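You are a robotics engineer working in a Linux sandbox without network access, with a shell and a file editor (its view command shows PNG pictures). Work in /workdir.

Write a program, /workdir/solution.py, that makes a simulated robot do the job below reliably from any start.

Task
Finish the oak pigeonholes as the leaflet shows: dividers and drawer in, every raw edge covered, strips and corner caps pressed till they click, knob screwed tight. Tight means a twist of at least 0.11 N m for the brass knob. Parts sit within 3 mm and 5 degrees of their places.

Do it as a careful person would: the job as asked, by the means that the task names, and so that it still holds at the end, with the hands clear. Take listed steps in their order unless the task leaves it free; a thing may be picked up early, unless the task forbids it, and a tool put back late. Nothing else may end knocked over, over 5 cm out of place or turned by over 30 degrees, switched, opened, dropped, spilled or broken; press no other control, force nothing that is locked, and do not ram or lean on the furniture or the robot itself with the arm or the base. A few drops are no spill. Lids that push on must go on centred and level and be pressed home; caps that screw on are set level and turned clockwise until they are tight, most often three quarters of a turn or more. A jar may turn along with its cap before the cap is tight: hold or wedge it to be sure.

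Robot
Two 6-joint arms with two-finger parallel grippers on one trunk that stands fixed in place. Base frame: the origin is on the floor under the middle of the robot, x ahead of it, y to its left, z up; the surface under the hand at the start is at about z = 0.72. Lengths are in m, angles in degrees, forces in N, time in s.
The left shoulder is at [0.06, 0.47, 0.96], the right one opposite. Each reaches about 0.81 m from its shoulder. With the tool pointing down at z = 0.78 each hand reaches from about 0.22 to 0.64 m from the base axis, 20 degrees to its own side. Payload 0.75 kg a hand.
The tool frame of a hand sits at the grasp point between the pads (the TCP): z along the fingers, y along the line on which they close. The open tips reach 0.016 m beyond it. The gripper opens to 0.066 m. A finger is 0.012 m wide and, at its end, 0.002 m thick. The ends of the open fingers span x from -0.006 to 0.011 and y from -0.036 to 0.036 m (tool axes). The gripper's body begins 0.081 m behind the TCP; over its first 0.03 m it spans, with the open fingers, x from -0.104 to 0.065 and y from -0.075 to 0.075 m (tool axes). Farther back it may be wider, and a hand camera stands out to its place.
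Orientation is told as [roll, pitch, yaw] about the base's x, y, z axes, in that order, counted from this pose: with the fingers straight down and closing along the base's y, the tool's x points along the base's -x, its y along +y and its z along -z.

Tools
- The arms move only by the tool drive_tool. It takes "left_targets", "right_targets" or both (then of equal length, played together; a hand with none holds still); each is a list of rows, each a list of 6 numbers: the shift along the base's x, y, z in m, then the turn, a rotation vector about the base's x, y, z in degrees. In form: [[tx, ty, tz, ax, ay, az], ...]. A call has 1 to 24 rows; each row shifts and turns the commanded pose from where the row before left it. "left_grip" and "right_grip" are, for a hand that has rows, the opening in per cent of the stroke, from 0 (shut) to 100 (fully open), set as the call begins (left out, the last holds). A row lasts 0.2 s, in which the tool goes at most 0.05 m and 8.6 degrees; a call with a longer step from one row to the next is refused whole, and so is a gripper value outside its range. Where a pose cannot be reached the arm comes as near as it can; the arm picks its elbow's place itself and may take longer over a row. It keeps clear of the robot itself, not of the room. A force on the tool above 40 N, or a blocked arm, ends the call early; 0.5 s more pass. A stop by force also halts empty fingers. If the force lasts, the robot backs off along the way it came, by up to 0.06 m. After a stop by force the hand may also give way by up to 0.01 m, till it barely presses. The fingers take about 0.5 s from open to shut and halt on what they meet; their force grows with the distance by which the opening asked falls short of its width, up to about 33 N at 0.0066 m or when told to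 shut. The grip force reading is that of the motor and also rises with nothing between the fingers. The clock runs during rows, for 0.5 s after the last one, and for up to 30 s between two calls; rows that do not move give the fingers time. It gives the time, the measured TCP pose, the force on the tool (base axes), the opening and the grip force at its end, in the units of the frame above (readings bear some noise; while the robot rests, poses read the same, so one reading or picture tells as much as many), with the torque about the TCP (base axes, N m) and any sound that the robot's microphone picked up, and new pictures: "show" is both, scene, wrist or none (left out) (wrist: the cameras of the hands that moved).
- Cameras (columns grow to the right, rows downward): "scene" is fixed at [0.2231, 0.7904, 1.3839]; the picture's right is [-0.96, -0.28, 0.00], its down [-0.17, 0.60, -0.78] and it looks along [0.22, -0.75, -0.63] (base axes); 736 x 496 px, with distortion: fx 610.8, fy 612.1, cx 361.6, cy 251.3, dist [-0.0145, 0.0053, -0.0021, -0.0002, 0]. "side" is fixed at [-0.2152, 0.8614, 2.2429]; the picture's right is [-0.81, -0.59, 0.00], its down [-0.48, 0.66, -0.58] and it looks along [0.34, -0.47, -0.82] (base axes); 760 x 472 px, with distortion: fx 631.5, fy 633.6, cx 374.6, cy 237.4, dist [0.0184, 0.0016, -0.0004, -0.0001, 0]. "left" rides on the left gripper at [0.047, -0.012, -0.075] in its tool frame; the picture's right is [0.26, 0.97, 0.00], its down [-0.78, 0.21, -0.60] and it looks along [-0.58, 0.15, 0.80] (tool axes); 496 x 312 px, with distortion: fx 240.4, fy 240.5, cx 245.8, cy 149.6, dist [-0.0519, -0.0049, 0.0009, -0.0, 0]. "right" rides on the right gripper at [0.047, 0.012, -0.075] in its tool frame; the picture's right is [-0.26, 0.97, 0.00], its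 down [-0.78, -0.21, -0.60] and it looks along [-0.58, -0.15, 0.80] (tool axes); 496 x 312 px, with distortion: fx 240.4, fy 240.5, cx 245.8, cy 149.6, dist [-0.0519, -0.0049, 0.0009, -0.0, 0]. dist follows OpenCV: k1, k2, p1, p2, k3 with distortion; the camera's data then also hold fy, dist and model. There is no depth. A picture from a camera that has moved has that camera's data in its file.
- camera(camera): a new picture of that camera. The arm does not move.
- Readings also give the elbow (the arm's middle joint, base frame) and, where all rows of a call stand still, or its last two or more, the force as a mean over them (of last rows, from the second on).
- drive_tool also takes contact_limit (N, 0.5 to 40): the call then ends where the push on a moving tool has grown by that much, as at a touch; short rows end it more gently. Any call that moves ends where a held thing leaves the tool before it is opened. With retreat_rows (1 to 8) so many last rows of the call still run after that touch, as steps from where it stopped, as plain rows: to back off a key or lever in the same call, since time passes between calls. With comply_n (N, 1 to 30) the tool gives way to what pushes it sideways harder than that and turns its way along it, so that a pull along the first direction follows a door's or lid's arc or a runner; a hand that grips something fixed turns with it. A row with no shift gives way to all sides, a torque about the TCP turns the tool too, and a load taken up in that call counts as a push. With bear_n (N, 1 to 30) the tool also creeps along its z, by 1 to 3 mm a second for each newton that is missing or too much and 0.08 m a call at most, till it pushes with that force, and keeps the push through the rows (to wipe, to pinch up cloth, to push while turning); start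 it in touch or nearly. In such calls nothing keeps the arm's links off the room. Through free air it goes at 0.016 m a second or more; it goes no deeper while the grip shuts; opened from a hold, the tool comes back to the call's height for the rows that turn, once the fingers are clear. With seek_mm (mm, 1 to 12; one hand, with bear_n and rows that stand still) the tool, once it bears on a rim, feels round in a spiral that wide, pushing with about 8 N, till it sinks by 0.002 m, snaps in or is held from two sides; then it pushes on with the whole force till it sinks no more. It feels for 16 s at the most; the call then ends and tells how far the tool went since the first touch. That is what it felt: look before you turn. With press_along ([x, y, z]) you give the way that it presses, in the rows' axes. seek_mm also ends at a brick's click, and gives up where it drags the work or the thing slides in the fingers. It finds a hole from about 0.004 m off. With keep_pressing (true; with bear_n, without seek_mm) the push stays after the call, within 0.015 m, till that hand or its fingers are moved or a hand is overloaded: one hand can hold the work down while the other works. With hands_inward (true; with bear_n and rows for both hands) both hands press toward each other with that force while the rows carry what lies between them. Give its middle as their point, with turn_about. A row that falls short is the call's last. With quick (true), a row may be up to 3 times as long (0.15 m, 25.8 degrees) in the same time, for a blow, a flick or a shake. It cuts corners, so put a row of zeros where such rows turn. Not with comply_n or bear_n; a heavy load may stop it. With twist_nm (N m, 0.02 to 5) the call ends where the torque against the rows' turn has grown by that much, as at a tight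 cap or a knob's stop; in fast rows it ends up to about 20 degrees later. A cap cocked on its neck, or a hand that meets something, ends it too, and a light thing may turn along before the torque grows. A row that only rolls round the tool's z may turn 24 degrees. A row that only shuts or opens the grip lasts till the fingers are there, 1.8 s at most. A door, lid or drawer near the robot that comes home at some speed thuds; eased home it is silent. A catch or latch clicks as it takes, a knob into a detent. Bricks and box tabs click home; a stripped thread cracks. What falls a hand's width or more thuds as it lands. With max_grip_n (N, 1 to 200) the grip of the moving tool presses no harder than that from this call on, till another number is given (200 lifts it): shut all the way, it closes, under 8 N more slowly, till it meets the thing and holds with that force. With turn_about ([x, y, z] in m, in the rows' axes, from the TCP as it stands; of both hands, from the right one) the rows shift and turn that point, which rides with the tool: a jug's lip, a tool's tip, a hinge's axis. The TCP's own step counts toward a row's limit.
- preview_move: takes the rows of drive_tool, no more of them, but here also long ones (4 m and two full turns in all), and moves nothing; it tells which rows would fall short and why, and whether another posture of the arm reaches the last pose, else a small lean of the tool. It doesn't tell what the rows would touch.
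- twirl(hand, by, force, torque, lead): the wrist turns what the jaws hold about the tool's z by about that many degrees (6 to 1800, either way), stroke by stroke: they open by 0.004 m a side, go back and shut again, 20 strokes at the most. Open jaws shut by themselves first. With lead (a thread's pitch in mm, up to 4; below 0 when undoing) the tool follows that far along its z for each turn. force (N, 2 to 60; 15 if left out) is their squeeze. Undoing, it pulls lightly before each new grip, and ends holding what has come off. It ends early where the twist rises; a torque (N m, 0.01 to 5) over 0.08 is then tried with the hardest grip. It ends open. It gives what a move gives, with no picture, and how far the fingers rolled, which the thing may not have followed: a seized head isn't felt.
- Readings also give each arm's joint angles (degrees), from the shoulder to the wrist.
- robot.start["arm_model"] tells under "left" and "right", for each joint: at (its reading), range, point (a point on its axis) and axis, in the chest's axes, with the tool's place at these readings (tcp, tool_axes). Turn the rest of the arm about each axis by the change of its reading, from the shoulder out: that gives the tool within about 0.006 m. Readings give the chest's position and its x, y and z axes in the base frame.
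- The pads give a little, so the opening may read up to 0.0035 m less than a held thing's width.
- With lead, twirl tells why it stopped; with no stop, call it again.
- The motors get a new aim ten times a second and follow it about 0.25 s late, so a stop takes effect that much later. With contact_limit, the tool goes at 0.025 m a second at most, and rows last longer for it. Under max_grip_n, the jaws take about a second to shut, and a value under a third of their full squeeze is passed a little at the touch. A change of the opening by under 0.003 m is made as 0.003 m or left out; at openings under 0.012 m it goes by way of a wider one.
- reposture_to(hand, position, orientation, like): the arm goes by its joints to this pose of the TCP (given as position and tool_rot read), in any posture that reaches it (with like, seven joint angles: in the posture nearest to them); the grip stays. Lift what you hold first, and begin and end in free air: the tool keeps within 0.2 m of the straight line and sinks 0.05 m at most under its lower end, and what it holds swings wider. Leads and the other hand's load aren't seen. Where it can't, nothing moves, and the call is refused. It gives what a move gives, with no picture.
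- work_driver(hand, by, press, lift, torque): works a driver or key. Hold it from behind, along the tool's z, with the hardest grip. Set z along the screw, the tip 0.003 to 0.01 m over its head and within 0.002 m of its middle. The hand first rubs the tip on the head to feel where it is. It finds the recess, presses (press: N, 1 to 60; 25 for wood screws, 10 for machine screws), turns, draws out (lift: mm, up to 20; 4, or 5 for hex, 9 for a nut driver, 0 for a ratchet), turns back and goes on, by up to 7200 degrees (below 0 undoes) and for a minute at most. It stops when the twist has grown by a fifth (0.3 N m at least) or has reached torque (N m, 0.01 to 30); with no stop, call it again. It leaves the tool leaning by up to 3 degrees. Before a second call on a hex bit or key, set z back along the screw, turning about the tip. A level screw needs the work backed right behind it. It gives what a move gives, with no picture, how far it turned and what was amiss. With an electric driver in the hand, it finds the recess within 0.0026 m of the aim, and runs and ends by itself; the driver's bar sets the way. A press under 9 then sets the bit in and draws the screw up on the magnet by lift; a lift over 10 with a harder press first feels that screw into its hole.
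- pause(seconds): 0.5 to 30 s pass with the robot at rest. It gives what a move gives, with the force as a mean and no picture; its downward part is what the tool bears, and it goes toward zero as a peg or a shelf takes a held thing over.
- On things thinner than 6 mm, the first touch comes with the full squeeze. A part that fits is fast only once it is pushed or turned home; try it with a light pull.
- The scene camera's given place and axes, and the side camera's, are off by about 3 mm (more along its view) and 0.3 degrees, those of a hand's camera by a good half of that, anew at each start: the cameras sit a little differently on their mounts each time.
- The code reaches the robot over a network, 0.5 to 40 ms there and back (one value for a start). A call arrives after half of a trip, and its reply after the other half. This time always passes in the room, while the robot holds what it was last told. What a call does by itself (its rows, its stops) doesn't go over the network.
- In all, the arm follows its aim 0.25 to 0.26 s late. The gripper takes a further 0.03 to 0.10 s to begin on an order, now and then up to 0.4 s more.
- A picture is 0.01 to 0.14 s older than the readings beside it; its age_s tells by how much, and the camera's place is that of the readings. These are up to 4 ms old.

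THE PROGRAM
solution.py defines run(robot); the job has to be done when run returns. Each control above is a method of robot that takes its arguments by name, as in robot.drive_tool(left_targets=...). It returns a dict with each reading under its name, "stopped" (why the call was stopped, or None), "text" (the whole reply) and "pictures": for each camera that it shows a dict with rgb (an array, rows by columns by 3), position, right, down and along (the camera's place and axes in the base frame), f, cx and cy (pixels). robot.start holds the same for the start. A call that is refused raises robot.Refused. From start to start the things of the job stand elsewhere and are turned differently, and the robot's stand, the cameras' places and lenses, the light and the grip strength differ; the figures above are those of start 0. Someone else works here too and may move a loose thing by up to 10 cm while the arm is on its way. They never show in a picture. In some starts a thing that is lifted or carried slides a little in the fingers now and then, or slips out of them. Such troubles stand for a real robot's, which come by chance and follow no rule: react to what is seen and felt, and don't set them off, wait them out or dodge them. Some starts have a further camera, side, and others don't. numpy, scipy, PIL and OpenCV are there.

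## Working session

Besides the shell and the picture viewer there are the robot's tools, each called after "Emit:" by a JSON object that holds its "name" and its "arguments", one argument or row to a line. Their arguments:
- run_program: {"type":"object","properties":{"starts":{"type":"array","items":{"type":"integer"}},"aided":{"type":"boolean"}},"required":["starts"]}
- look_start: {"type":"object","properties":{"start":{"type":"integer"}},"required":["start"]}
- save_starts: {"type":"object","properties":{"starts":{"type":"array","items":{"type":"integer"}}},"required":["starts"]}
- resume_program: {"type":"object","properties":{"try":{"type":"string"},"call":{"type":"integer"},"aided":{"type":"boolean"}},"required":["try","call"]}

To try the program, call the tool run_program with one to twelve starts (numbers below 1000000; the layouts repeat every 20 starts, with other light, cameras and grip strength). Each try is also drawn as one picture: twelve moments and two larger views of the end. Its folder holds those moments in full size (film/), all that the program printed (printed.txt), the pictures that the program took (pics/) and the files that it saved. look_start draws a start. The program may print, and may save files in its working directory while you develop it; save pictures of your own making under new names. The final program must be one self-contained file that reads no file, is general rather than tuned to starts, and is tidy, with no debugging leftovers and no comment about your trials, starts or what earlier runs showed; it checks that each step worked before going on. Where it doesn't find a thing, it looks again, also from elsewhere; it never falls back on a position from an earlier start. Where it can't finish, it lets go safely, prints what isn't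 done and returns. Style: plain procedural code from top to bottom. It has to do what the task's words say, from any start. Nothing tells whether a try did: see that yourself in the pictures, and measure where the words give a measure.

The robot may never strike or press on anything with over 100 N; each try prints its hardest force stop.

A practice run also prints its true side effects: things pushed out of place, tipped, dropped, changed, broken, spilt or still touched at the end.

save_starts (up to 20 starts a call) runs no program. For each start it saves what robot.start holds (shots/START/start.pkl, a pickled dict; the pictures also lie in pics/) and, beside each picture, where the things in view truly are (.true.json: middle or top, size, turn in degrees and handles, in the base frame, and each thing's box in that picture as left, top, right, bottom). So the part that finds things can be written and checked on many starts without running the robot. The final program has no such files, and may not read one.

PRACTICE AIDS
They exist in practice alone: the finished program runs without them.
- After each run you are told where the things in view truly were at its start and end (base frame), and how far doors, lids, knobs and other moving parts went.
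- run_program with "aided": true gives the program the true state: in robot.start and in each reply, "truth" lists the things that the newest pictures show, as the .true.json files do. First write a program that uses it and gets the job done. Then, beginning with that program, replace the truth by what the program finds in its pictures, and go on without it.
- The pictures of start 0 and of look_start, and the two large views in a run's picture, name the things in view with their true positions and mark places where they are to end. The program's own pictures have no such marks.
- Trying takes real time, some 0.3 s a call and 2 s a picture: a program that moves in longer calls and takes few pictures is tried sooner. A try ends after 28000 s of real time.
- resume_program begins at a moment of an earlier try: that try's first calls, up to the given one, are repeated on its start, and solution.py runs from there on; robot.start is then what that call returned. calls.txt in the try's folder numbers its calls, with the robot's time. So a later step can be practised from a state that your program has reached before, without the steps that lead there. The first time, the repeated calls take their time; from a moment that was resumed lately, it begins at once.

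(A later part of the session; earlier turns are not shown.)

Emit:
{"name": "run_program", "arguments": {
  "starts": [90,91,92,93,94,95,96,97,98,99,100,101]
}}

```text
start 90: the program ran to its end; ended at 2264 s after 1108 calls; force stops 0; side effects: none; picture: runs/042_start90/film.png
truly, at the start (base frame, m): upright divider middle [0.503, 0.375, 0.768], turned -90.0 degrees; upright divider middle [0.503, 0.325, 0.768], turned -90.0 degrees; short divider middle [0.558, 0.275, 0.768], turned 0.0 degrees; short divider middle [0.448, 0.275, 0.768], turned 0.0 degrees; short divider middle [0.558, 0.225, 0.768], turned 0.0 degrees; little drawer middle [0.443, 0.21, 0.784], turned 0.0 degrees; corner cap middle [0.338, 0.375, 0.739], turned -90.0 degrees; corner cap middle [0.338, 0.333, 0.739], turned -90.0 degrees; corner cap middle [0.338, 0.291, 0.739], turned -90.0 degrees; corner cap middle [0.338, 0.249, 0.739], turned -90.0 degrees; long edge strip middle [0.448, -0.22, 0.747], turned 0.0 degrees; medium edge strip middle [0.398, -0.298, 0.747], turned -90.0 degrees; medium edge strip middle [0.398, -0.376, 0.747], turned -90.0 degrees; long edge strip middle [0.448, -0.259, 0.747], turned 0.0 degrees; medium edge strip middle [0.398, -0.337, 0.747], turned -90.0 degrees; medium edge strip middle [0.398, -0.415, 0.747], turned -90.0 degrees
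truly, at the end (base frame, m): upright divider middle [0.453, 0.032, 0.786], turned -90.0 degrees; upright divider middle [0.453, -0.064, 0.786], turned 90.0 degrees; short divider middle [0.421, -0.016, 0.786], turned -90.0 degrees; short divider middle [0.484, 0.08, 0.786], turned -90.0 degrees; short divider middle [0.484, -0.111, 0.786], turned -90.0 degrees; little drawer middle [0.387, -0.016, 0.79], turned -92.0 degrees; corner cap middle [0.554, -0.158, 0.829], turned 91.0 degrees; corner cap middle [0.35, -0.158, 0.829], turned -91.0 degrees; corner cap middle [0.554, 0.127, 0.829], turned -90.0 degrees; corner cap middle [0.35, 0.127, 0.829], turned 180.0 degrees; long edge strip middle [0.35, -0.016, 0.829], turned 90.0 degrees; medium edge strip middle [0.452, 0.127, 0.829], turned -90.0 degrees; medium edge strip middle [0.453, -0.064, 0.829], turned -90.0 degrees; long edge strip middle [0.554, -0.016, 0.829], turned 90.0 degrees; medium edge strip middle [0.453, 0.032, 0.829], turned -90.0 degrees; medium edge strip middle [0.452, -0.158, 0.829], turned -90.0 degrees
Looking for the far strip afresh, as it was dropped on purpose.
Looking for the right wall strip afresh, as it was dropped on purpose.
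Looking for the knob afresh, as it was dropped on purpose.
The pigeonholes are finished.

start 91: the program ran to its end; ended at 1744 s after 879 calls; force stops 0; side effects: none; picture: runs/042_start91/film.png
truly, at the start (base frame, m): upright divider middle [0.503, 0.375, 0.768], turned -90.0 degrees; upright divider middle [0.503, 0.325, 0.768], turned -90.0 degrees; short divider middle [0.558, 0.275, 0.768], turned 0.0 degrees; short divider middle [0.448, 0.275, 0.768], turned 0.0 degrees; short divider middle [0.558, 0.225, 0.768], turned 0.0 degrees; little drawer middle [0.443, 0.21, 0.784], turned 0.0 degrees; corner cap middle [0.338, 0.375, 0.739], turned -90.0 degrees; corner cap middle [0.338, 0.333, 0.739], turned -90.0 degrees; corner cap middle [0.338, 0.291, 0.739], turned -90.0 degrees; corner cap middle [0.338, 0.249, 0.739], turned -90.0 degrees; long edge strip middle [0.448, -0.22, 0.747], turned 0.0 degrees; medium edge strip middle [0.398, -0.298, 0.747], turned -90.0 degrees; medium edge strip middle [0.398, -0.376, 0.747], turned -90.0 degrees; long edge strip middle [0.448, -0.259, 0.747], turned 0.0 degrees; medium edge strip middle [0.398, -0.337, 0.747], turned -90.0 degrees; medium edge strip middle [0.398, -0.415, 0.747], turned -90.0 degrees
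truly, at the end (base frame, m): upright divider middle [0.454, 0.033, 0.786], turned -90.0 degrees; upright divider middle [0.453, -0.063, 0.786], turned 90.0 degrees; short divider middle [0.422, -0.014, 0.786], turned -90.0 degrees; short divider middle [0.485, 0.08, 0.786], turned 90.0 degrees; short divider middle [0.485, -0.11, 0.786], turned -90.0 degrees; little drawer middle [0.388, -0.014, 0.79], turned -91.0 degrees; corner cap middle [0.555, -0.158, 0.829], turned 90.0 degrees; corner cap middle [0.351, -0.157, 0.829], turned -90.0 degrees; corner cap middle [0.555, 0.127, 0.829], turned -90.0 degrees; corner cap middle [0.351, 0.128, 0.829], turned -180.0 degrees; long edge strip middle [0.351, -0.015, 0.829], turned -90.0 degrees; medium edge strip middle [0.453, 0.128, 0.829], turned 90.0 degrees; medium edge strip middle [0.453, -0.063, 0.829], turned -90.0 degrees; long edge strip middle [0.555, -0.015, 0.829], turned 90.0 degrees; medium edge strip middle [0.454, 0.033, 0.829], turned -90.0 degrees; medium edge strip middle [0.453, -0.157, 0.829], turned -90.0 degrees
Looking for the far left cap afresh, as it was dropped on purpose.
Looking for the near strip afresh, as it was dropped on purpose.
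Looking for the left wall strip afresh, as it was dropped on purpose.
The pigeonholes are finished.

start 92: the program ran to its end; ended at 1996 s after 1000 calls; force stops 0; side effects: none; picture: runs/042_start92/film.png
truly, at the start (base frame, m): upright divider middle [0.503, 0.375, 0.768], turned -90.0 degrees; upright divider middle [0.503, 0.325, 0.768], turned -90.0 degrees; short divider middle [0.558, 0.275, 0.768], turned 0.0 degrees; short divider middle [0.448, 0.275, 0.768], turned 0.0 degrees; short divider middle [0.558, 0.225, 0.768], turned 0.0 degrees; little drawer middle [0.443, 0.21, 0.784], turned 0.0 degrees; corner cap middle [0.338, 0.375, 0.739], turned -90.0 degrees; corner cap middle [0.338, 0.333, 0.739], turned -90.0 degrees; corner cap middle [0.338, 0.291, 0.739], turned -90.0 degrees; corner cap middle [0.338, 0.249, 0.739], turned -90.0 degrees; long edge strip middle [0.448, -0.22, 0.747], turned 0.0 degrees; medium edge strip middle [0.398, -0.298, 0.747], turned -90.0 degrees; medium edge strip middle [0.398, -0.376, 0.747], turned -90.0 degrees; long edge strip middle [0.448, -0.259, 0.747], turned 0.0 degrees; medium edge strip middle [0.398, -0.337, 0.747], turned -90.0 degrees; medium edge strip middle [0.398, -0.415, 0.747], turned -90.0 degrees
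truly, at the end (base frame, m): upright divider middle [0.453, 0.033, 0.786], turned -90.0 degrees; upright divider middle [0.453, -0.063, 0.786], turned 90.0 degrees; short divider middle [0.421, -0.015, 0.786], turned -90.0 degrees; short divider middle [0.485, 0.08, 0.786], turned -90.0 degrees; short divider middle [0.485, -0.11, 0.786], turned -90.0 degrees; little drawer middle [0.387, -0.016, 0.79], turned -91.0 degrees; corner cap middle [0.555, -0.158, 0.829], turned 89.0 degrees; corner cap middle [0.351, -0.158, 0.829], turned -90.0 degrees; corner cap middle [0.555, 0.127, 0.829], turned -90.0 degrees; corner cap middle [0.351, 0.127, 0.829], turned -90.0 degrees; long edge strip middle [0.351, -0.015, 0.829], turned 90.0 degrees; medium edge strip middle [0.453, 0.127, 0.829], turned -90.0 degrees; medium edge strip middle [0.453, -0.063, 0.829], turned -90.0 degrees; long edge strip middle [0.555, -0.015, 0.829], turned 90.0 degrees; medium edge strip middle [0.453, 0.033, 0.829], turned -90.0 degrees; medium edge strip middle [0.453, -0.158, 0.829], turned -90.0 degrees
Looking for the near left cap afresh, as it was dropped on purpose.
Looking for the right wall strip afresh, as it was dropped on purpose.
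Looking for the left upright strip afresh, as it was dropped on purpose.
The pigeonholes are finished.

start 93: the program ran to its end; ended at 2563 s after 1184 calls; force stops 1, the hardest at 45 N; side effects: none; picture: runs/042_start93/film.png
truly, at the start (base frame, m): upright divider middle [0.503, 0.375, 0.768], turned -90.0 degrees; upright divider middle [0.503, 0.325, 0.768], turned -90.0 degrees; short divider middle [0.558, 0.275, 0.768], turned 0.0 degrees; short divider middle [0.448, 0.275, 0.768], turned 0.0 degrees; short divider middle [0.558, 0.225, 0.768], turned 0.0 degrees; little drawer middle [0.443, 0.21, 0.784], turned 0.0 degrees; corner cap middle [0.338, 0.375, 0.739], turned -90.0 degrees; corner cap middle [0.338, 0.333, 0.739], turned -90.0 degrees; corner cap middle [0.338, 0.291, 0.739], turned -90.0 degrees; corner cap middle [0.338, 0.249, 0.739], turned -90.0 degrees; long edge strip middle [0.448, -0.22, 0.747], turned 0.0 degrees; medium edge strip middle [0.398, -0.298, 0.747], turned -90.0 degrees; medium edge strip middle [0.398, -0.376, 0.747], turned -90.0 degrees; long edge strip middle [0.448, -0.259, 0.747], turned 0.0 degrees; medium edge strip middle [0.398, -0.337, 0.747], turned -90.0 degrees; medium edge strip middle [0.398, -0.415, 0.747], turned -90.0 degrees
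truly, at the end (base frame, m): upright divider middle [0.454, 0.034, 0.786], turned -90.0 degrees; upright divider middle [0.454, -0.062, 0.786], turned 90.0 degrees; short divider middle [0.423, -0.014, 0.786], turned -90.0 degrees; short divider middle [0.486, 0.081, 0.786], turned 90.0 degrees; short divider middle [0.486, -0.109, 0.786], turned -90.0 degrees; little drawer middle [0.388, -0.014, 0.79], turned -92.0 degrees; corner cap middle [0.556, -0.157, 0.829], turned 90.0 degrees; corner cap middle [0.352, -0.157, 0.829], turned -90.0 degrees; corner cap middle [0.556, 0.128, 0.829], turned -89.0 degrees; corner cap middle [0.352, 0.128, 0.829], turned -180.0 degrees; long edge strip middle [0.352, -0.014, 0.829], turned 90.0 degrees; medium edge strip middle [0.454, 0.128, 0.829], turned -90.0 degrees; medium edge strip middle [0.454, -0.062, 0.829], turned -90.0 degrees; long edge strip middle [0.556, -0.014, 0.829], turned 90.0 degrees; medium edge strip middle [0.454, 0.034, 0.829], turned -90.0 degrees; medium edge strip middle [0.454, -0.157, 0.829], turned -90.0 degrees
Looking for the near strip afresh, as it was dropped on purpose.
Looking for the near strip afresh, as the left hand was stopped: stopped in row 2 (left hand): the force on the tool passed its limit at 45 N (the readings are from after the stop); the commanded pose is now the measured one.
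Looking for the near strip afresh, as the near strip slipped out of the right hand.
Trying anew, as the near strip sits askew in the fingers.
Looking for the right upright strip afresh, as it was dropped on purpose.
Trying anew, as the right upright strip sits askew in the fingers.
Trying anew, as the right upright strip sits askew in the fingers.
Looking for the knob afresh, as it was dropped on purpose.
The pigeonholes are finished.

start 94: the program ran to its end; ended at 463 s after 166 calls; force stops 0; side effects: ph upright1 is still touched; picture: runs/042_start94/film.png
truly, at the start (base frame, m): upright divider middle [0.503, 0.375, 0.768], turned -90.0 degrees; upright divider middle [0.503, 0.325, 0.768], turned -90.0 degrees; short divider middle [0.558, 0.275, 0.768], turned 0.0 degrees; short divider middle [0.448, 0.275, 0.768], turned 0.0 degrees; short divider middle [0.558, 0.225, 0.768], turned 0.0 degrees; little drawer middle [0.443, 0.21, 0.784], turned 0.0 degrees; corner cap middle [0.338, 0.375, 0.739], turned -90.0 degrees; corner cap middle [0.338, 0.333, 0.739], turned -90.0 degrees; corner cap middle [0.338, 0.291, 0.739], turned -90.0 degrees; corner cap middle [0.338, 0.249, 0.739], turned -90.0 degrees; long edge strip middle [0.448, -0.22, 0.747], turned 0.0 degrees; medium edge strip middle [0.398, -0.298, 0.747], turned -90.0 degrees; medium edge strip middle [0.398, -0.376, 0.747], turned -90.0 degrees; long edge strip middle [0.448, -0.259, 0.747], turned 0.0 degrees; medium edge strip middle [0.398, -0.337, 0.747], turned -90.0 degrees; medium edge strip middle [0.398, -0.415, 0.747], turned -90.0 degrees
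truly, at the end (base frame, m): upright divider middle [0.453, 0.033, 0.786], turned -90.0 degrees; upright divider middle [0.363, 0.32, 0.91], turned -90.0 degrees; short divider middle [0.558, 0.275, 0.768], turned 0.0 degrees; short divider middle [0.448, 0.275, 0.768], turned 0.0 degrees; short divider middle [0.558, 0.225, 0.768], turned 0.0 degrees; little drawer middle [0.443, 0.21, 0.784], turned 0.0 degrees; corner cap middle [0.338, 0.375, 0.739], turned -90.0 degrees; corner cap middle [0.338, 0.333, 0.739], turned -90.0 degrees; corner cap middle [0.338, 0.291, 0.739], turned -90.0 degrees; corner cap middle [0.338, 0.249, 0.739], turned -90.0 degrees; long edge strip middle [0.448, -0.22, 0.747], turned 0.0 degrees; medium edge strip middle [0.398, -0.298, 0.747], turned -90.0 degrees; medium edge strip middle [0.398, -0.376, 0.747], turned -90.0 degrees; long edge strip middle [0.448, -0.259, 0.747], turned 0.0 degrees; medium edge strip middle [0.398, -0.337, 0.747], turned -90.0 degrees; medium edge strip middle [0.398, -0.415, 0.747], turned -90.0 degrees
Looking for the right upright afresh, as the right upright slipped out of the left hand.
Looking for the right upright afresh, as the right upright is nowhere to be seen.
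Looking for the right upright afresh, as the right upright is nowhere to be seen.
FAIL right upright )
<run_path>.Trouble: no hand can take the right upright to its place

Stopped: no hand can take the right upright to its place. Not done: right upright, middle divider, right divider, left divider, far right cap, far left cap, near left cap, near right cap, far strip, near strip, right wall strip, left wall strip, left upright strip, right upright strip, right divider strip, left divider strip, middle divider strip, drawer, knob, tightening the knob.

start 95: the program ran to its end; ended at 2024 s after 1001 calls; force stops 0; side effects: none; picture: runs/042_start95/film.png
truly, at the start (base frame, m): upright divider middle [0.503, 0.375, 0.768], turned -90.0 degrees; upright divider middle [0.503, 0.325, 0.768], turned -90.0 degrees; short divider middle [0.558, 0.275, 0.768], turned 0.0 degrees; short divider middle [0.448, 0.275, 0.768], turned 0.0 degrees; short divider middle [0.558, 0.225, 0.768], turned 0.0 degrees; little drawer middle [0.443, 0.21, 0.784], turned 0.0 degrees; corner cap middle [0.338, 0.375, 0.739], turned -90.0 degrees; corner cap middle [0.338, 0.333, 0.739], turned -90.0 degrees; corner cap middle [0.338, 0.291, 0.739], turned -90.0 degrees; corner cap middle [0.338, 0.249, 0.739], turned -90.0 degrees; long edge strip middle [0.448, -0.22, 0.747], turned 0.0 degrees; medium edge strip middle [0.398, -0.298, 0.747], turned -90.0 degrees; medium edge strip middle [0.398, -0.376, 0.747], turned -90.0 degrees; long edge strip middle [0.448, -0.259, 0.747], turned 0.0 degrees; medium edge strip middle [0.398, -0.337, 0.747], turned -90.0 degrees; medium edge strip middle [0.398, -0.415, 0.747], turned -90.0 degrees
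truly, at the end (base frame, m): upright divider middle [0.454, 0.034, 0.786], turned -90.0 degrees; upright divider middle [0.454, -0.062, 0.786], turned 90.0 degrees; short divider middle [0.423, -0.015, 0.786], turned -90.0 degrees; short divider middle [0.486, 0.081, 0.786], turned 90.0 degrees; short divider middle [0.486, -0.11, 0.786], turned -90.0 degrees; little drawer middle [0.388, -0.014, 0.79], turned -92.0 degrees; corner cap middle [0.556, -0.157, 0.829], turned 90.0 degrees; corner cap middle [0.352, -0.157, 0.829], turned -90.0 degrees; corner cap middle [0.556, 0.128, 0.829], turned -91.0 degrees; corner cap middle [0.352, 0.128, 0.829], turned 180.0 degrees; long edge strip middle [0.352, -0.014, 0.829], turned 90.0 degrees; medium edge strip middle [0.454, 0.128, 0.829], turned -90.0 degrees; medium edge strip middle [0.454, -0.062, 0.829], turned -90.0 degrees; long edge strip middle [0.556, -0.014, 0.829], turned 90.0 degrees; medium edge strip middle [0.454, 0.034, 0.829], turned -90.0 degrees; medium edge strip middle [0.454, -0.157, 0.829], turned -90.0 degrees
Looking for the far right cap afresh, as it was dropped on purpose.
Looking for the right divider strip afresh, as it was dropped on purpose.
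Trying anew, as the right divider strip sits askew in the fingers.
Looking for the middle divider strip afresh, as it was dropped on purpose.
The pigeonholes are finished.

start 96: the program ran to its end; ended at 1942 s after 978 calls; force stops 0; side effects: none; picture: runs/042_start96/film.png
truly, at the start (base frame, m): upright divider middle [0.503, 0.375, 0.768], turned -90.0 degrees; upright divider middle [0.503, 0.325, 0.768], turned -90.0 degrees; short divider middle [0.558, 0.275, 0.768], turned 0.0 degrees; short divider middle [0.448, 0.275, 0.768], turned 0.0 degrees; short divider middle [0.558, 0.225, 0.768], turned 0.0 degrees; little drawer middle [0.443, 0.21, 0.784], turned 0.0 degrees; corner cap middle [0.338, 0.375, 0.739], turned -90.0 degrees; corner cap middle [0.338, 0.333, 0.739], turned -90.0 degrees; corner cap middle [0.338, 0.291, 0.739], turned -90.0 degrees; corner cap middle [0.338, 0.249, 0.739], turned -90.0 degrees; long edge strip middle [0.448, -0.22, 0.747], turned 0.0 degrees; medium edge strip middle [0.398, -0.298, 0.747], turned -90.0 degrees; medium edge strip middle [0.398, -0.376, 0.747], turned -90.0 degrees; long edge strip middle [0.448, -0.259, 0.747], turned 0.0 degrees; medium edge strip middle [0.398, -0.337, 0.747], turned -90.0 degrees; medium edge strip middle [0.398, -0.415, 0.747], turned -90.0 degrees
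truly, at the end (base frame, m): upright divider middle [0.453, 0.033, 0.786], turned -90.0 degrees; upright divider middle [0.454, -0.063, 0.786], turned 90.0 degrees; short divider middle [0.422, -0.015, 0.786], turned -90.0 degrees; short divider middle [0.485, 0.08, 0.786], turned -90.0 degrees; short divider middle [0.485, -0.11, 0.786], turned -90.0 degrees; little drawer middle [0.387, -0.014, 0.79], turned -90.0 degrees; corner cap middle [0.555, -0.158, 0.829], turned 91.0 degrees; corner cap middle [0.351, -0.158, 0.829], turned -91.0 degrees; corner cap middle [0.554, 0.127, 0.829], turned 0.0 degrees; corner cap middle [0.35, 0.127, 0.829], turned -180.0 degrees; long edge strip middle [0.351, -0.016, 0.829], turned 90.0 degrees; medium edge strip middle [0.452, 0.127, 0.829], turned -90.0 degrees; medium edge strip middle [0.454, -0.063, 0.829], turned -90.0 degrees; long edge strip middle [0.555, -0.015, 0.829], turned 90.0 degrees; medium edge strip middle [0.453, 0.033, 0.829], turned -90.0 degrees; medium edge strip middle [0.453, -0.158, 0.829], turned -90.0 degrees
Looking for the far right cap afresh, as it was dropped on purpose.
Looking for the far strip afresh, as it was dropped on purpose.
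Looking for the left wall strip afresh, as it was dropped on purpose.
The pigeonholes are finished.

start 97: the program ran to its end; ended at 2098 s after 1013 calls; force stops 0; side effects: ph knob on the floor; picture: runs/042_start97/film.png
truly, at the start (base frame, m): upright divider middle [0.503, 0.375, 0.768], turned -90.0 degrees; upright divider middle [0.503, 0.325, 0.768], turned -90.0 degrees; short divider middle [0.558, 0.275, 0.768], turned 0.0 degrees; short divider middle [0.448, 0.275, 0.768], turned 0.0 degrees; short divider middle [0.558, 0.225, 0.768], turned 0.0 degrees; little drawer middle [0.443, 0.21, 0.784], turned 0.0 degrees; corner cap middle [0.338, 0.375, 0.739], turned -90.0 degrees; corner cap middle [0.338, 0.333, 0.739], turned -90.0 degrees; corner cap middle [0.338, 0.291, 0.739], turned -90.0 degrees; corner cap middle [0.338, 0.249, 0.739], turned -90.0 degrees; long edge strip middle [0.448, -0.22, 0.747], turned 0.0 degrees; medium edge strip middle [0.398, -0.298, 0.747], turned -90.0 degrees; medium edge strip middle [0.398, -0.376, 0.747], turned -90.0 degrees; long edge strip middle [0.448, -0.259, 0.747], turned 0.0 degrees; medium edge strip middle [0.398, -0.337, 0.747], turned -90.0 degrees; medium edge strip middle [0.398, -0.415, 0.747], turned -90.0 degrees
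truly, at the end (base frame, m): upright divider middle [0.453, 0.033, 0.786], turned -90.0 degrees; upright divider middle [0.453, -0.062, 0.786], turned 90.0 degrees; short divider middle [0.422, -0.015, 0.786], turned -90.0 degrees; short divider middle [0.485, 0.08, 0.786], turned 90.0 degrees; short divider middle [0.485, -0.11, 0.786], turned -90.0 degrees; little drawer middle [0.389, -0.015, 0.79], turned -90.0 degrees; corner cap middle [0.555, -0.158, 0.829], turned 89.0 degrees; corner cap middle [0.351, -0.157, 0.829], turned -91.0 degrees; corner cap middle [0.556, 0.127, 0.829], turned -90.0 degrees; corner cap middle [0.352, 0.128, 0.829], turned 180.0 degrees; long edge strip middle [0.542, -0.493, 0.727], turned 1.0 degrees; medium edge strip middle [0.454, 0.127, 0.829], turned -90.0 degrees; medium edge strip middle [0.453, -0.062, 0.829], turned -90.0 degrees; long edge strip middle [0.555, -0.015, 0.829], turned 90.0 degrees; medium edge strip middle [0.453, 0.033, 0.829], turned -90.0 degrees; medium edge strip middle [0.453, -0.158, 0.829], turned 90.0 degrees
Looking for the near strip afresh, as it was dropped on purpose.
Trying anew, as the left hand doesn't get hold of the near strip.
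FAIL near strip }")
<run_path>.Trouble: the right arm can't reach [ -26. -479.    2.]

Looking for the right wall strip afresh, as it was dropped on purpose.
Looking for the knob afresh, as it was dropped on purpose.
Looking for the knob afresh, as the knob is nowhere to be seen.
Looking for the knob afresh, as the knob is nowhere to be seen.
FAIL knob where to be seen")
<run_path>.Trouble: the knob is nowhere to be seen

Stopped: the knob is not on the drawer. Not done: near strip, knob, tightening the knob.

start 98: the program ran to its end; ended at 3265 s after 1397 calls; force stops 0; side effects: none; picture: runs/042_start98/film.png
truly, at the start (base frame, m): upright divider middle [0.503, 0.375, 0.768], turned -90.0 degrees; upright divider middle [0.503, 0.325, 0.768], turned -90.0 degrees; short divider middle [0.558, 0.275, 0.768], turned 0.0 degrees; short divider middle [0.448, 0.275, 0.768], turned 0.0 degrees; short divider middle [0.558, 0.225, 0.768], turned 0.0 degrees; little drawer middle [0.443, 0.21, 0.784], turned 0.0 degrees; corner cap middle [0.338, 0.375, 0.739], turned -90.0 degrees; corner cap middle [0.338, 0.333, 0.739], turned -90.0 degrees; corner cap middle [0.338, 0.291, 0.739], turned -90.0 degrees; corner cap middle [0.338, 0.249, 0.739], turned -90.0 degrees; long edge strip middle [0.448, -0.22, 0.747], turned 0.0 degrees; medium edge strip middle [0.398, -0.298, 0.747], turned -90.0 degrees; medium edge strip middle [0.398, -0.376, 0.747], turned -90.0 degrees; long edge strip middle [0.448, -0.259, 0.747], turned 0.0 degrees; medium edge strip middle [0.398, -0.337, 0.747], turned -90.0 degrees; medium edge strip middle [0.398, -0.415, 0.747], turned -90.0 degrees
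truly, at the end (base frame, m): upright divider middle [0.454, 0.033, 0.786], turned -90.0 degrees; upright divider middle [0.454, -0.063, 0.786], turned 90.0 degrees; short divider middle [0.422, -0.016, 0.786], turned -90.0 degrees; short divider middle [0.485, 0.081, 0.786], turned 90.0 degrees; short divider middle [0.485, -0.11, 0.786], turned -90.0 degrees; little drawer middle [0.388, -0.015, 0.79], turned -92.0 degrees; corner cap middle [0.556, -0.157, 0.829], turned 90.0 degrees; corner cap middle [0.352, -0.157, 0.829], turned -90.0 degrees; corner cap middle [0.555, 0.128, 0.829], turned 90.0 degrees; corner cap middle [0.351, 0.128, 0.829], turned -180.0 degrees; long edge strip middle [0.351, -0.015, 0.829], turned 90.0 degrees; medium edge strip middle [0.453, 0.128, 0.829], turned -90.0 degrees; medium edge strip middle [0.544, -0.495, 0.727], turned 90.0 degrees; long edge strip middle [0.555, -0.014, 0.829], turned 90.0 degrees; medium edge strip middle [0.454, 0.033, 0.829], turned -90.0 degrees; medium edge strip middle [0.454, -0.157, 0.829], turned -90.0 degrees
Looking for the far left cap afresh, as it was dropped on purpose.
Looking for the left upright strip afresh, as it was dropped on purpose.
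Looking for the right upright strip afresh, as it was dropped on purpose.
Looking for the right upright strip afresh, as the right upright strip slipped out of the right hand.
FAIL right upright strip t home")
<run_path>.Trouble: the right upright strip doesn't get home

The pigeonholes are finished.

start 99: the program ran to its end; ended at 2576 s after 1219 calls; force stops 0; side effects: none; picture: runs/042_start99/film.png
truly, at the start (base frame, m): upright divider middle [0.503, 0.375, 0.768], turned -90.0 degrees; upright divider middle [0.503, 0.325, 0.768], turned -90.0 degrees; short divider middle [0.558, 0.275, 0.768], turned 0.0 degrees; short divider middle [0.448, 0.275, 0.768], turned 0.0 degrees; short divider middle [0.558, 0.225, 0.768], turned 0.0 degrees; little drawer middle [0.443, 0.21, 0.784], turned 0.0 degrees; corner cap middle [0.338, 0.375, 0.739], turned -90.0 degrees; corner cap middle [0.338, 0.333, 0.739], turned -90.0 degrees; corner cap middle [0.338, 0.291, 0.739], turned -90.0 degrees; corner cap middle [0.338, 0.249, 0.739], turned -90.0 degrees; long edge strip middle [0.448, -0.22, 0.747], turned 0.0 degrees; medium edge strip middle [0.398, -0.298, 0.747], turned -90.0 degrees; medium edge strip middle [0.398, -0.376, 0.747], turned -90.0 degrees; long edge strip middle [0.448, -0.259, 0.747], turned 0.0 degrees; medium edge strip middle [0.398, -0.337, 0.747], turned -90.0 degrees; medium edge strip middle [0.398, -0.415, 0.747], turned -90.0 degrees
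truly, at the end (base frame, m): upright divider middle [0.454, 0.033, 0.786], turned -90.0 degrees; upright divider middle [0.453, -0.063, 0.786], turned 90.0 degrees; short divider middle [0.422, -0.015, 0.786], turned -90.0 degrees; short divider middle [0.485, 0.08, 0.786], turned 90.0 degrees; short divider middle [0.485, -0.11, 0.786], turned -90.0 degrees; little drawer middle [0.387, -0.015, 0.79], turned -92.0 degrees; corner cap middle [0.555, -0.158, 0.829], turned 89.0 degrees; corner cap middle [0.351, 0.128, 0.829], turned 179.0 degrees; corner cap middle [0.555, 0.127, 0.829], turned -90.0 degrees; corner cap middle [0.351, -0.157, 0.829], turned 90.0 degrees; long edge strip middle [0.351, -0.015, 0.829], turned -90.0 degrees; medium edge strip middle [0.453, 0.128, 0.829], turned -90.0 degrees; medium edge strip middle [0.453, -0.063, 0.829], turned -90.0 degrees; long edge strip middle [0.555, -0.015, 0.829], turned 90.0 degrees; medium edge strip middle [0.454, 0.033, 0.829], turned -90.0 degrees; medium edge strip middle [0.453, -0.157, 0.829], turned -90.0 degrees
Looking for the near left cap afresh, as it was dropped on purpose.
Looking for the near left cap afresh, as the near left cap doesn't go down when pressed.
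Looking for the near right cap afresh, as the near right cap slipped out of the left hand.
Looking for the near strip afresh, as it was dropped on purpose.
Trying anew, as the near strip sits askew in the fingers.
Looking for the left divider strip afresh, as it was dropped on purpose.
The pigeonholes are finished.

start 100: the program ran to its end; ended at 1994 s after 994 calls; force stops 0; side effects: none; picture: runs/042_start100/film.png
truly, at the start (base frame, m): upright divider middle [0.503, 0.375, 0.768], turned -90.0 degrees; upright divider middle [0.503, 0.325, 0.768], turned -90.0 degrees; short divider middle [0.558, 0.275, 0.768], turned 0.0 degrees; short divider middle [0.448, 0.275, 0.768], turned 0.0 degrees; short divider middle [0.558, 0.225, 0.768], turned 0.0 degrees; little drawer middle [0.443, 0.21, 0.784], turned 0.0 degrees; corner cap middle [0.338, 0.375, 0.739], turned -90.0 degrees; corner cap middle [0.338, 0.333, 0.739], turned -90.0 degrees; corner cap middle [0.338, 0.291, 0.739], turned -90.0 degrees; corner cap middle [0.338, 0.249, 0.739], turned -90.0 degrees; long edge strip middle [0.448, -0.22, 0.747], turned 0.0 degrees; medium edge strip middle [0.398, -0.298, 0.747], turned -90.0 degrees; medium edge strip middle [0.398, -0.376, 0.747], turned -90.0 degrees; long edge strip middle [0.448, -0.259, 0.747], turned 0.0 degrees; medium edge strip middle [0.398, -0.337, 0.747], turned -90.0 degrees; medium edge strip middle [0.398, -0.415, 0.747], turned -90.0 degrees
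truly, at the end (base frame, m): upright divider middle [0.453, 0.034, 0.786], turned -90.0 degrees; upright divider middle [0.453, -0.062, 0.786], turned 90.0 degrees; short divider middle [0.421, -0.014, 0.786], turned -90.0 degrees; short divider middle [0.484, 0.081, 0.786], turned 90.0 degrees; short divider middle [0.484, -0.109, 0.786], turned -90.0 degrees; little drawer middle [0.387, -0.014, 0.79], turned -92.0 degrees; corner cap middle [0.554, -0.157, 0.829], turned 89.0 degrees; corner cap middle [0.35, -0.157, 0.829], turned -90.0 degrees; corner cap middle [0.554, 0.128, 0.829], turned -90.0 degrees; corner cap middle [0.35, 0.128, 0.829], turned 180.0 degrees; long edge strip middle [0.35, -0.014, 0.829], turned 90.0 degrees; medium edge strip middle [0.452, 0.128, 0.829], turned -90.0 degrees; medium edge strip middle [0.453, -0.062, 0.829], turned -90.0 degrees; long edge strip middle [0.554, -0.014, 0.829], turned -90.0 degrees; medium edge strip middle [0.453, 0.034, 0.829], turned -90.0 degrees; medium edge strip middle [0.452, -0.157, 0.829], turned -90.0 degrees
Looking for the far strip afresh, as it was dropped on purpose.
Looking for the middle divider strip afresh, as it was dropped on purpose.
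Looking for the knob afresh, as it was dropped on purpose.
The pigeonholes are finished.

start 101: the program ran to its end; ended at 577 s after 286 calls; force stops 0; side effects: none; picture: runs/042_start101/film.png
truly, at the start (base frame, m): upright divider middle [0.503, 0.375, 0.768], turned -90.0 degrees; upright divider middle [0.503, 0.325, 0.768], turned -90.0 degrees; short divider middle [0.558, 0.275, 0.768], turned 0.0 degrees; short divider middle [0.448, 0.275, 0.768], turned 0.0 degrees; short divider middle [0.558, 0.225, 0.768], turned 0.0 degrees; little drawer middle [0.443, 0.21, 0.784], turned 0.0 degrees; corner cap middle [0.338, 0.375, 0.739], turned -90.0 degrees; corner cap middle [0.338, 0.333, 0.739], turned -90.0 degrees; corner cap middle [0.338, 0.291, 0.739], turned -90.0 degrees; corner cap middle [0.338, 0.249, 0.739], turned -90.0 degrees; long edge strip middle [0.448, -0.22, 0.747], turned 0.0 degrees; medium edge strip middle [0.398, -0.298, 0.747], turned -90.0 degrees; medium edge strip middle [0.398, -0.376, 0.747], turned -90.0 degrees; long edge strip middle [0.448, -0.259, 0.747], turned 0.0 degrees; medium edge strip middle [0.398, -0.337, 0.747], turned -90.0 degrees; medium edge strip middle [0.398, -0.415, 0.747], turned -90.0 degrees
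truly, at the end (base frame, m): upright divider middle [0.452, 0.034, 0.786], turned -90.0 degrees; upright divider middle [0.453, -0.062, 0.786], turned 90.0 degrees; short divider middle [0.421, -0.013, 0.786], turned -90.0 degrees; short divider middle [0.558, 0.251, 0.744], turned 29.0 degrees; short divider middle [0.485, -0.109, 0.786], turned -90.0 degrees; little drawer middle [0.442, 0.187, 0.791], turned -4.0 degrees; corner cap middle [0.338, 0.375, 0.739], turned -90.0 degrees; corner cap middle [0.338, 0.333, 0.739], turned -90.0 degrees; corner cap middle [0.338, 0.291, 0.739], turned -90.0 degrees; corner cap middle [0.338, 0.249, 0.739], turned -90.0 degrees; long edge strip middle [0.448, -0.22, 0.747], turned 0.0 degrees; medium edge strip middle [0.398, -0.298, 0.747], turned -90.0 degrees; medium edge strip middle [0.398, -0.376, 0.747], turned -90.0 degrees; long edge strip middle [0.448, -0.259, 0.747], turned 0.0 degrees; medium edge strip middle [0.398, -0.337, 0.747], turned -90.0 degrees; medium edge strip middle [0.398, -0.415, 0.747], turned -90.0 degrees
Looking for the left divider afresh, as the left divider slipped out of the left hand.
Looking for the left divider afresh, as no hand can take the left divider to its place.
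Looking for the left divider afresh, as no hand can take the left divider to its place.
FAIL left divider ")
<run_path>.Trouble: no hand can take the left divider to its place

Stopped: no hand can take the left divider to its place. Not done: left divider, far right cap, far left cap, near left cap, near right cap, far strip, near strip, right wall strip, left wall strip, left upright strip, right upright strip, right divider strip, left divider strip, middle divider strip, drawer, knob, tightening the knob.
```

```bash
cd /workdir; ls; wc -l src/*.py; cat dev/mk.py; cat dev/lg.sh; ls -d */ | head -50; ls runs 2>/dev/null | tail -15
```

```text
dev
old
pics
runs
shots
solution.py
src
start0
tmp
    69 src/a_head.py
    65 src/b_paint.py
   149 src/b_shapes.py
   237 src/c_vision.py
    67 src/c_wsearch.py
   165 src/c_xfallen.py
    76 src/d_kin.py
   166 src/e_track.py
   117 src/f_move.py
   288 src/g_plan.py
   806 src/h_job.py
  2205 total
import sys,glob
src=''.join(open(f).read() for f in sorted(glob.glob('/workdir/src/*.py')))
src=src.replace('COUNT(length)','int(length / 1.5) + 1')
open('/workdir/solution.py','w').write(src+'\n\n'+open('/workdir/dev/harness.py').read()+'\n\n'+open(sys.argv[1]).read())
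#!/bin/bash
# lg.sh RUN from to [grep -E pattern]
awk -v a=$2 -v b=$3 '$1+0>=a && $1+0<=b' /workdir/runs/$1*/log.txt | grep -E "${4:-.}" | tr -s ' ' | sed 's/\[ /[/g; s/ \]/]/g' | cut -c1-${W:-170}
dev/
old/
pics/
runs/
shots/
src/
start0/
tmp/
041_start87
041_start88
041_start89
042_start100
042_start101
042_start90
042_start91
042_start92
042_start93
042_start94
042_start95
042_start96
042_start97
042_start98
042_start99
```

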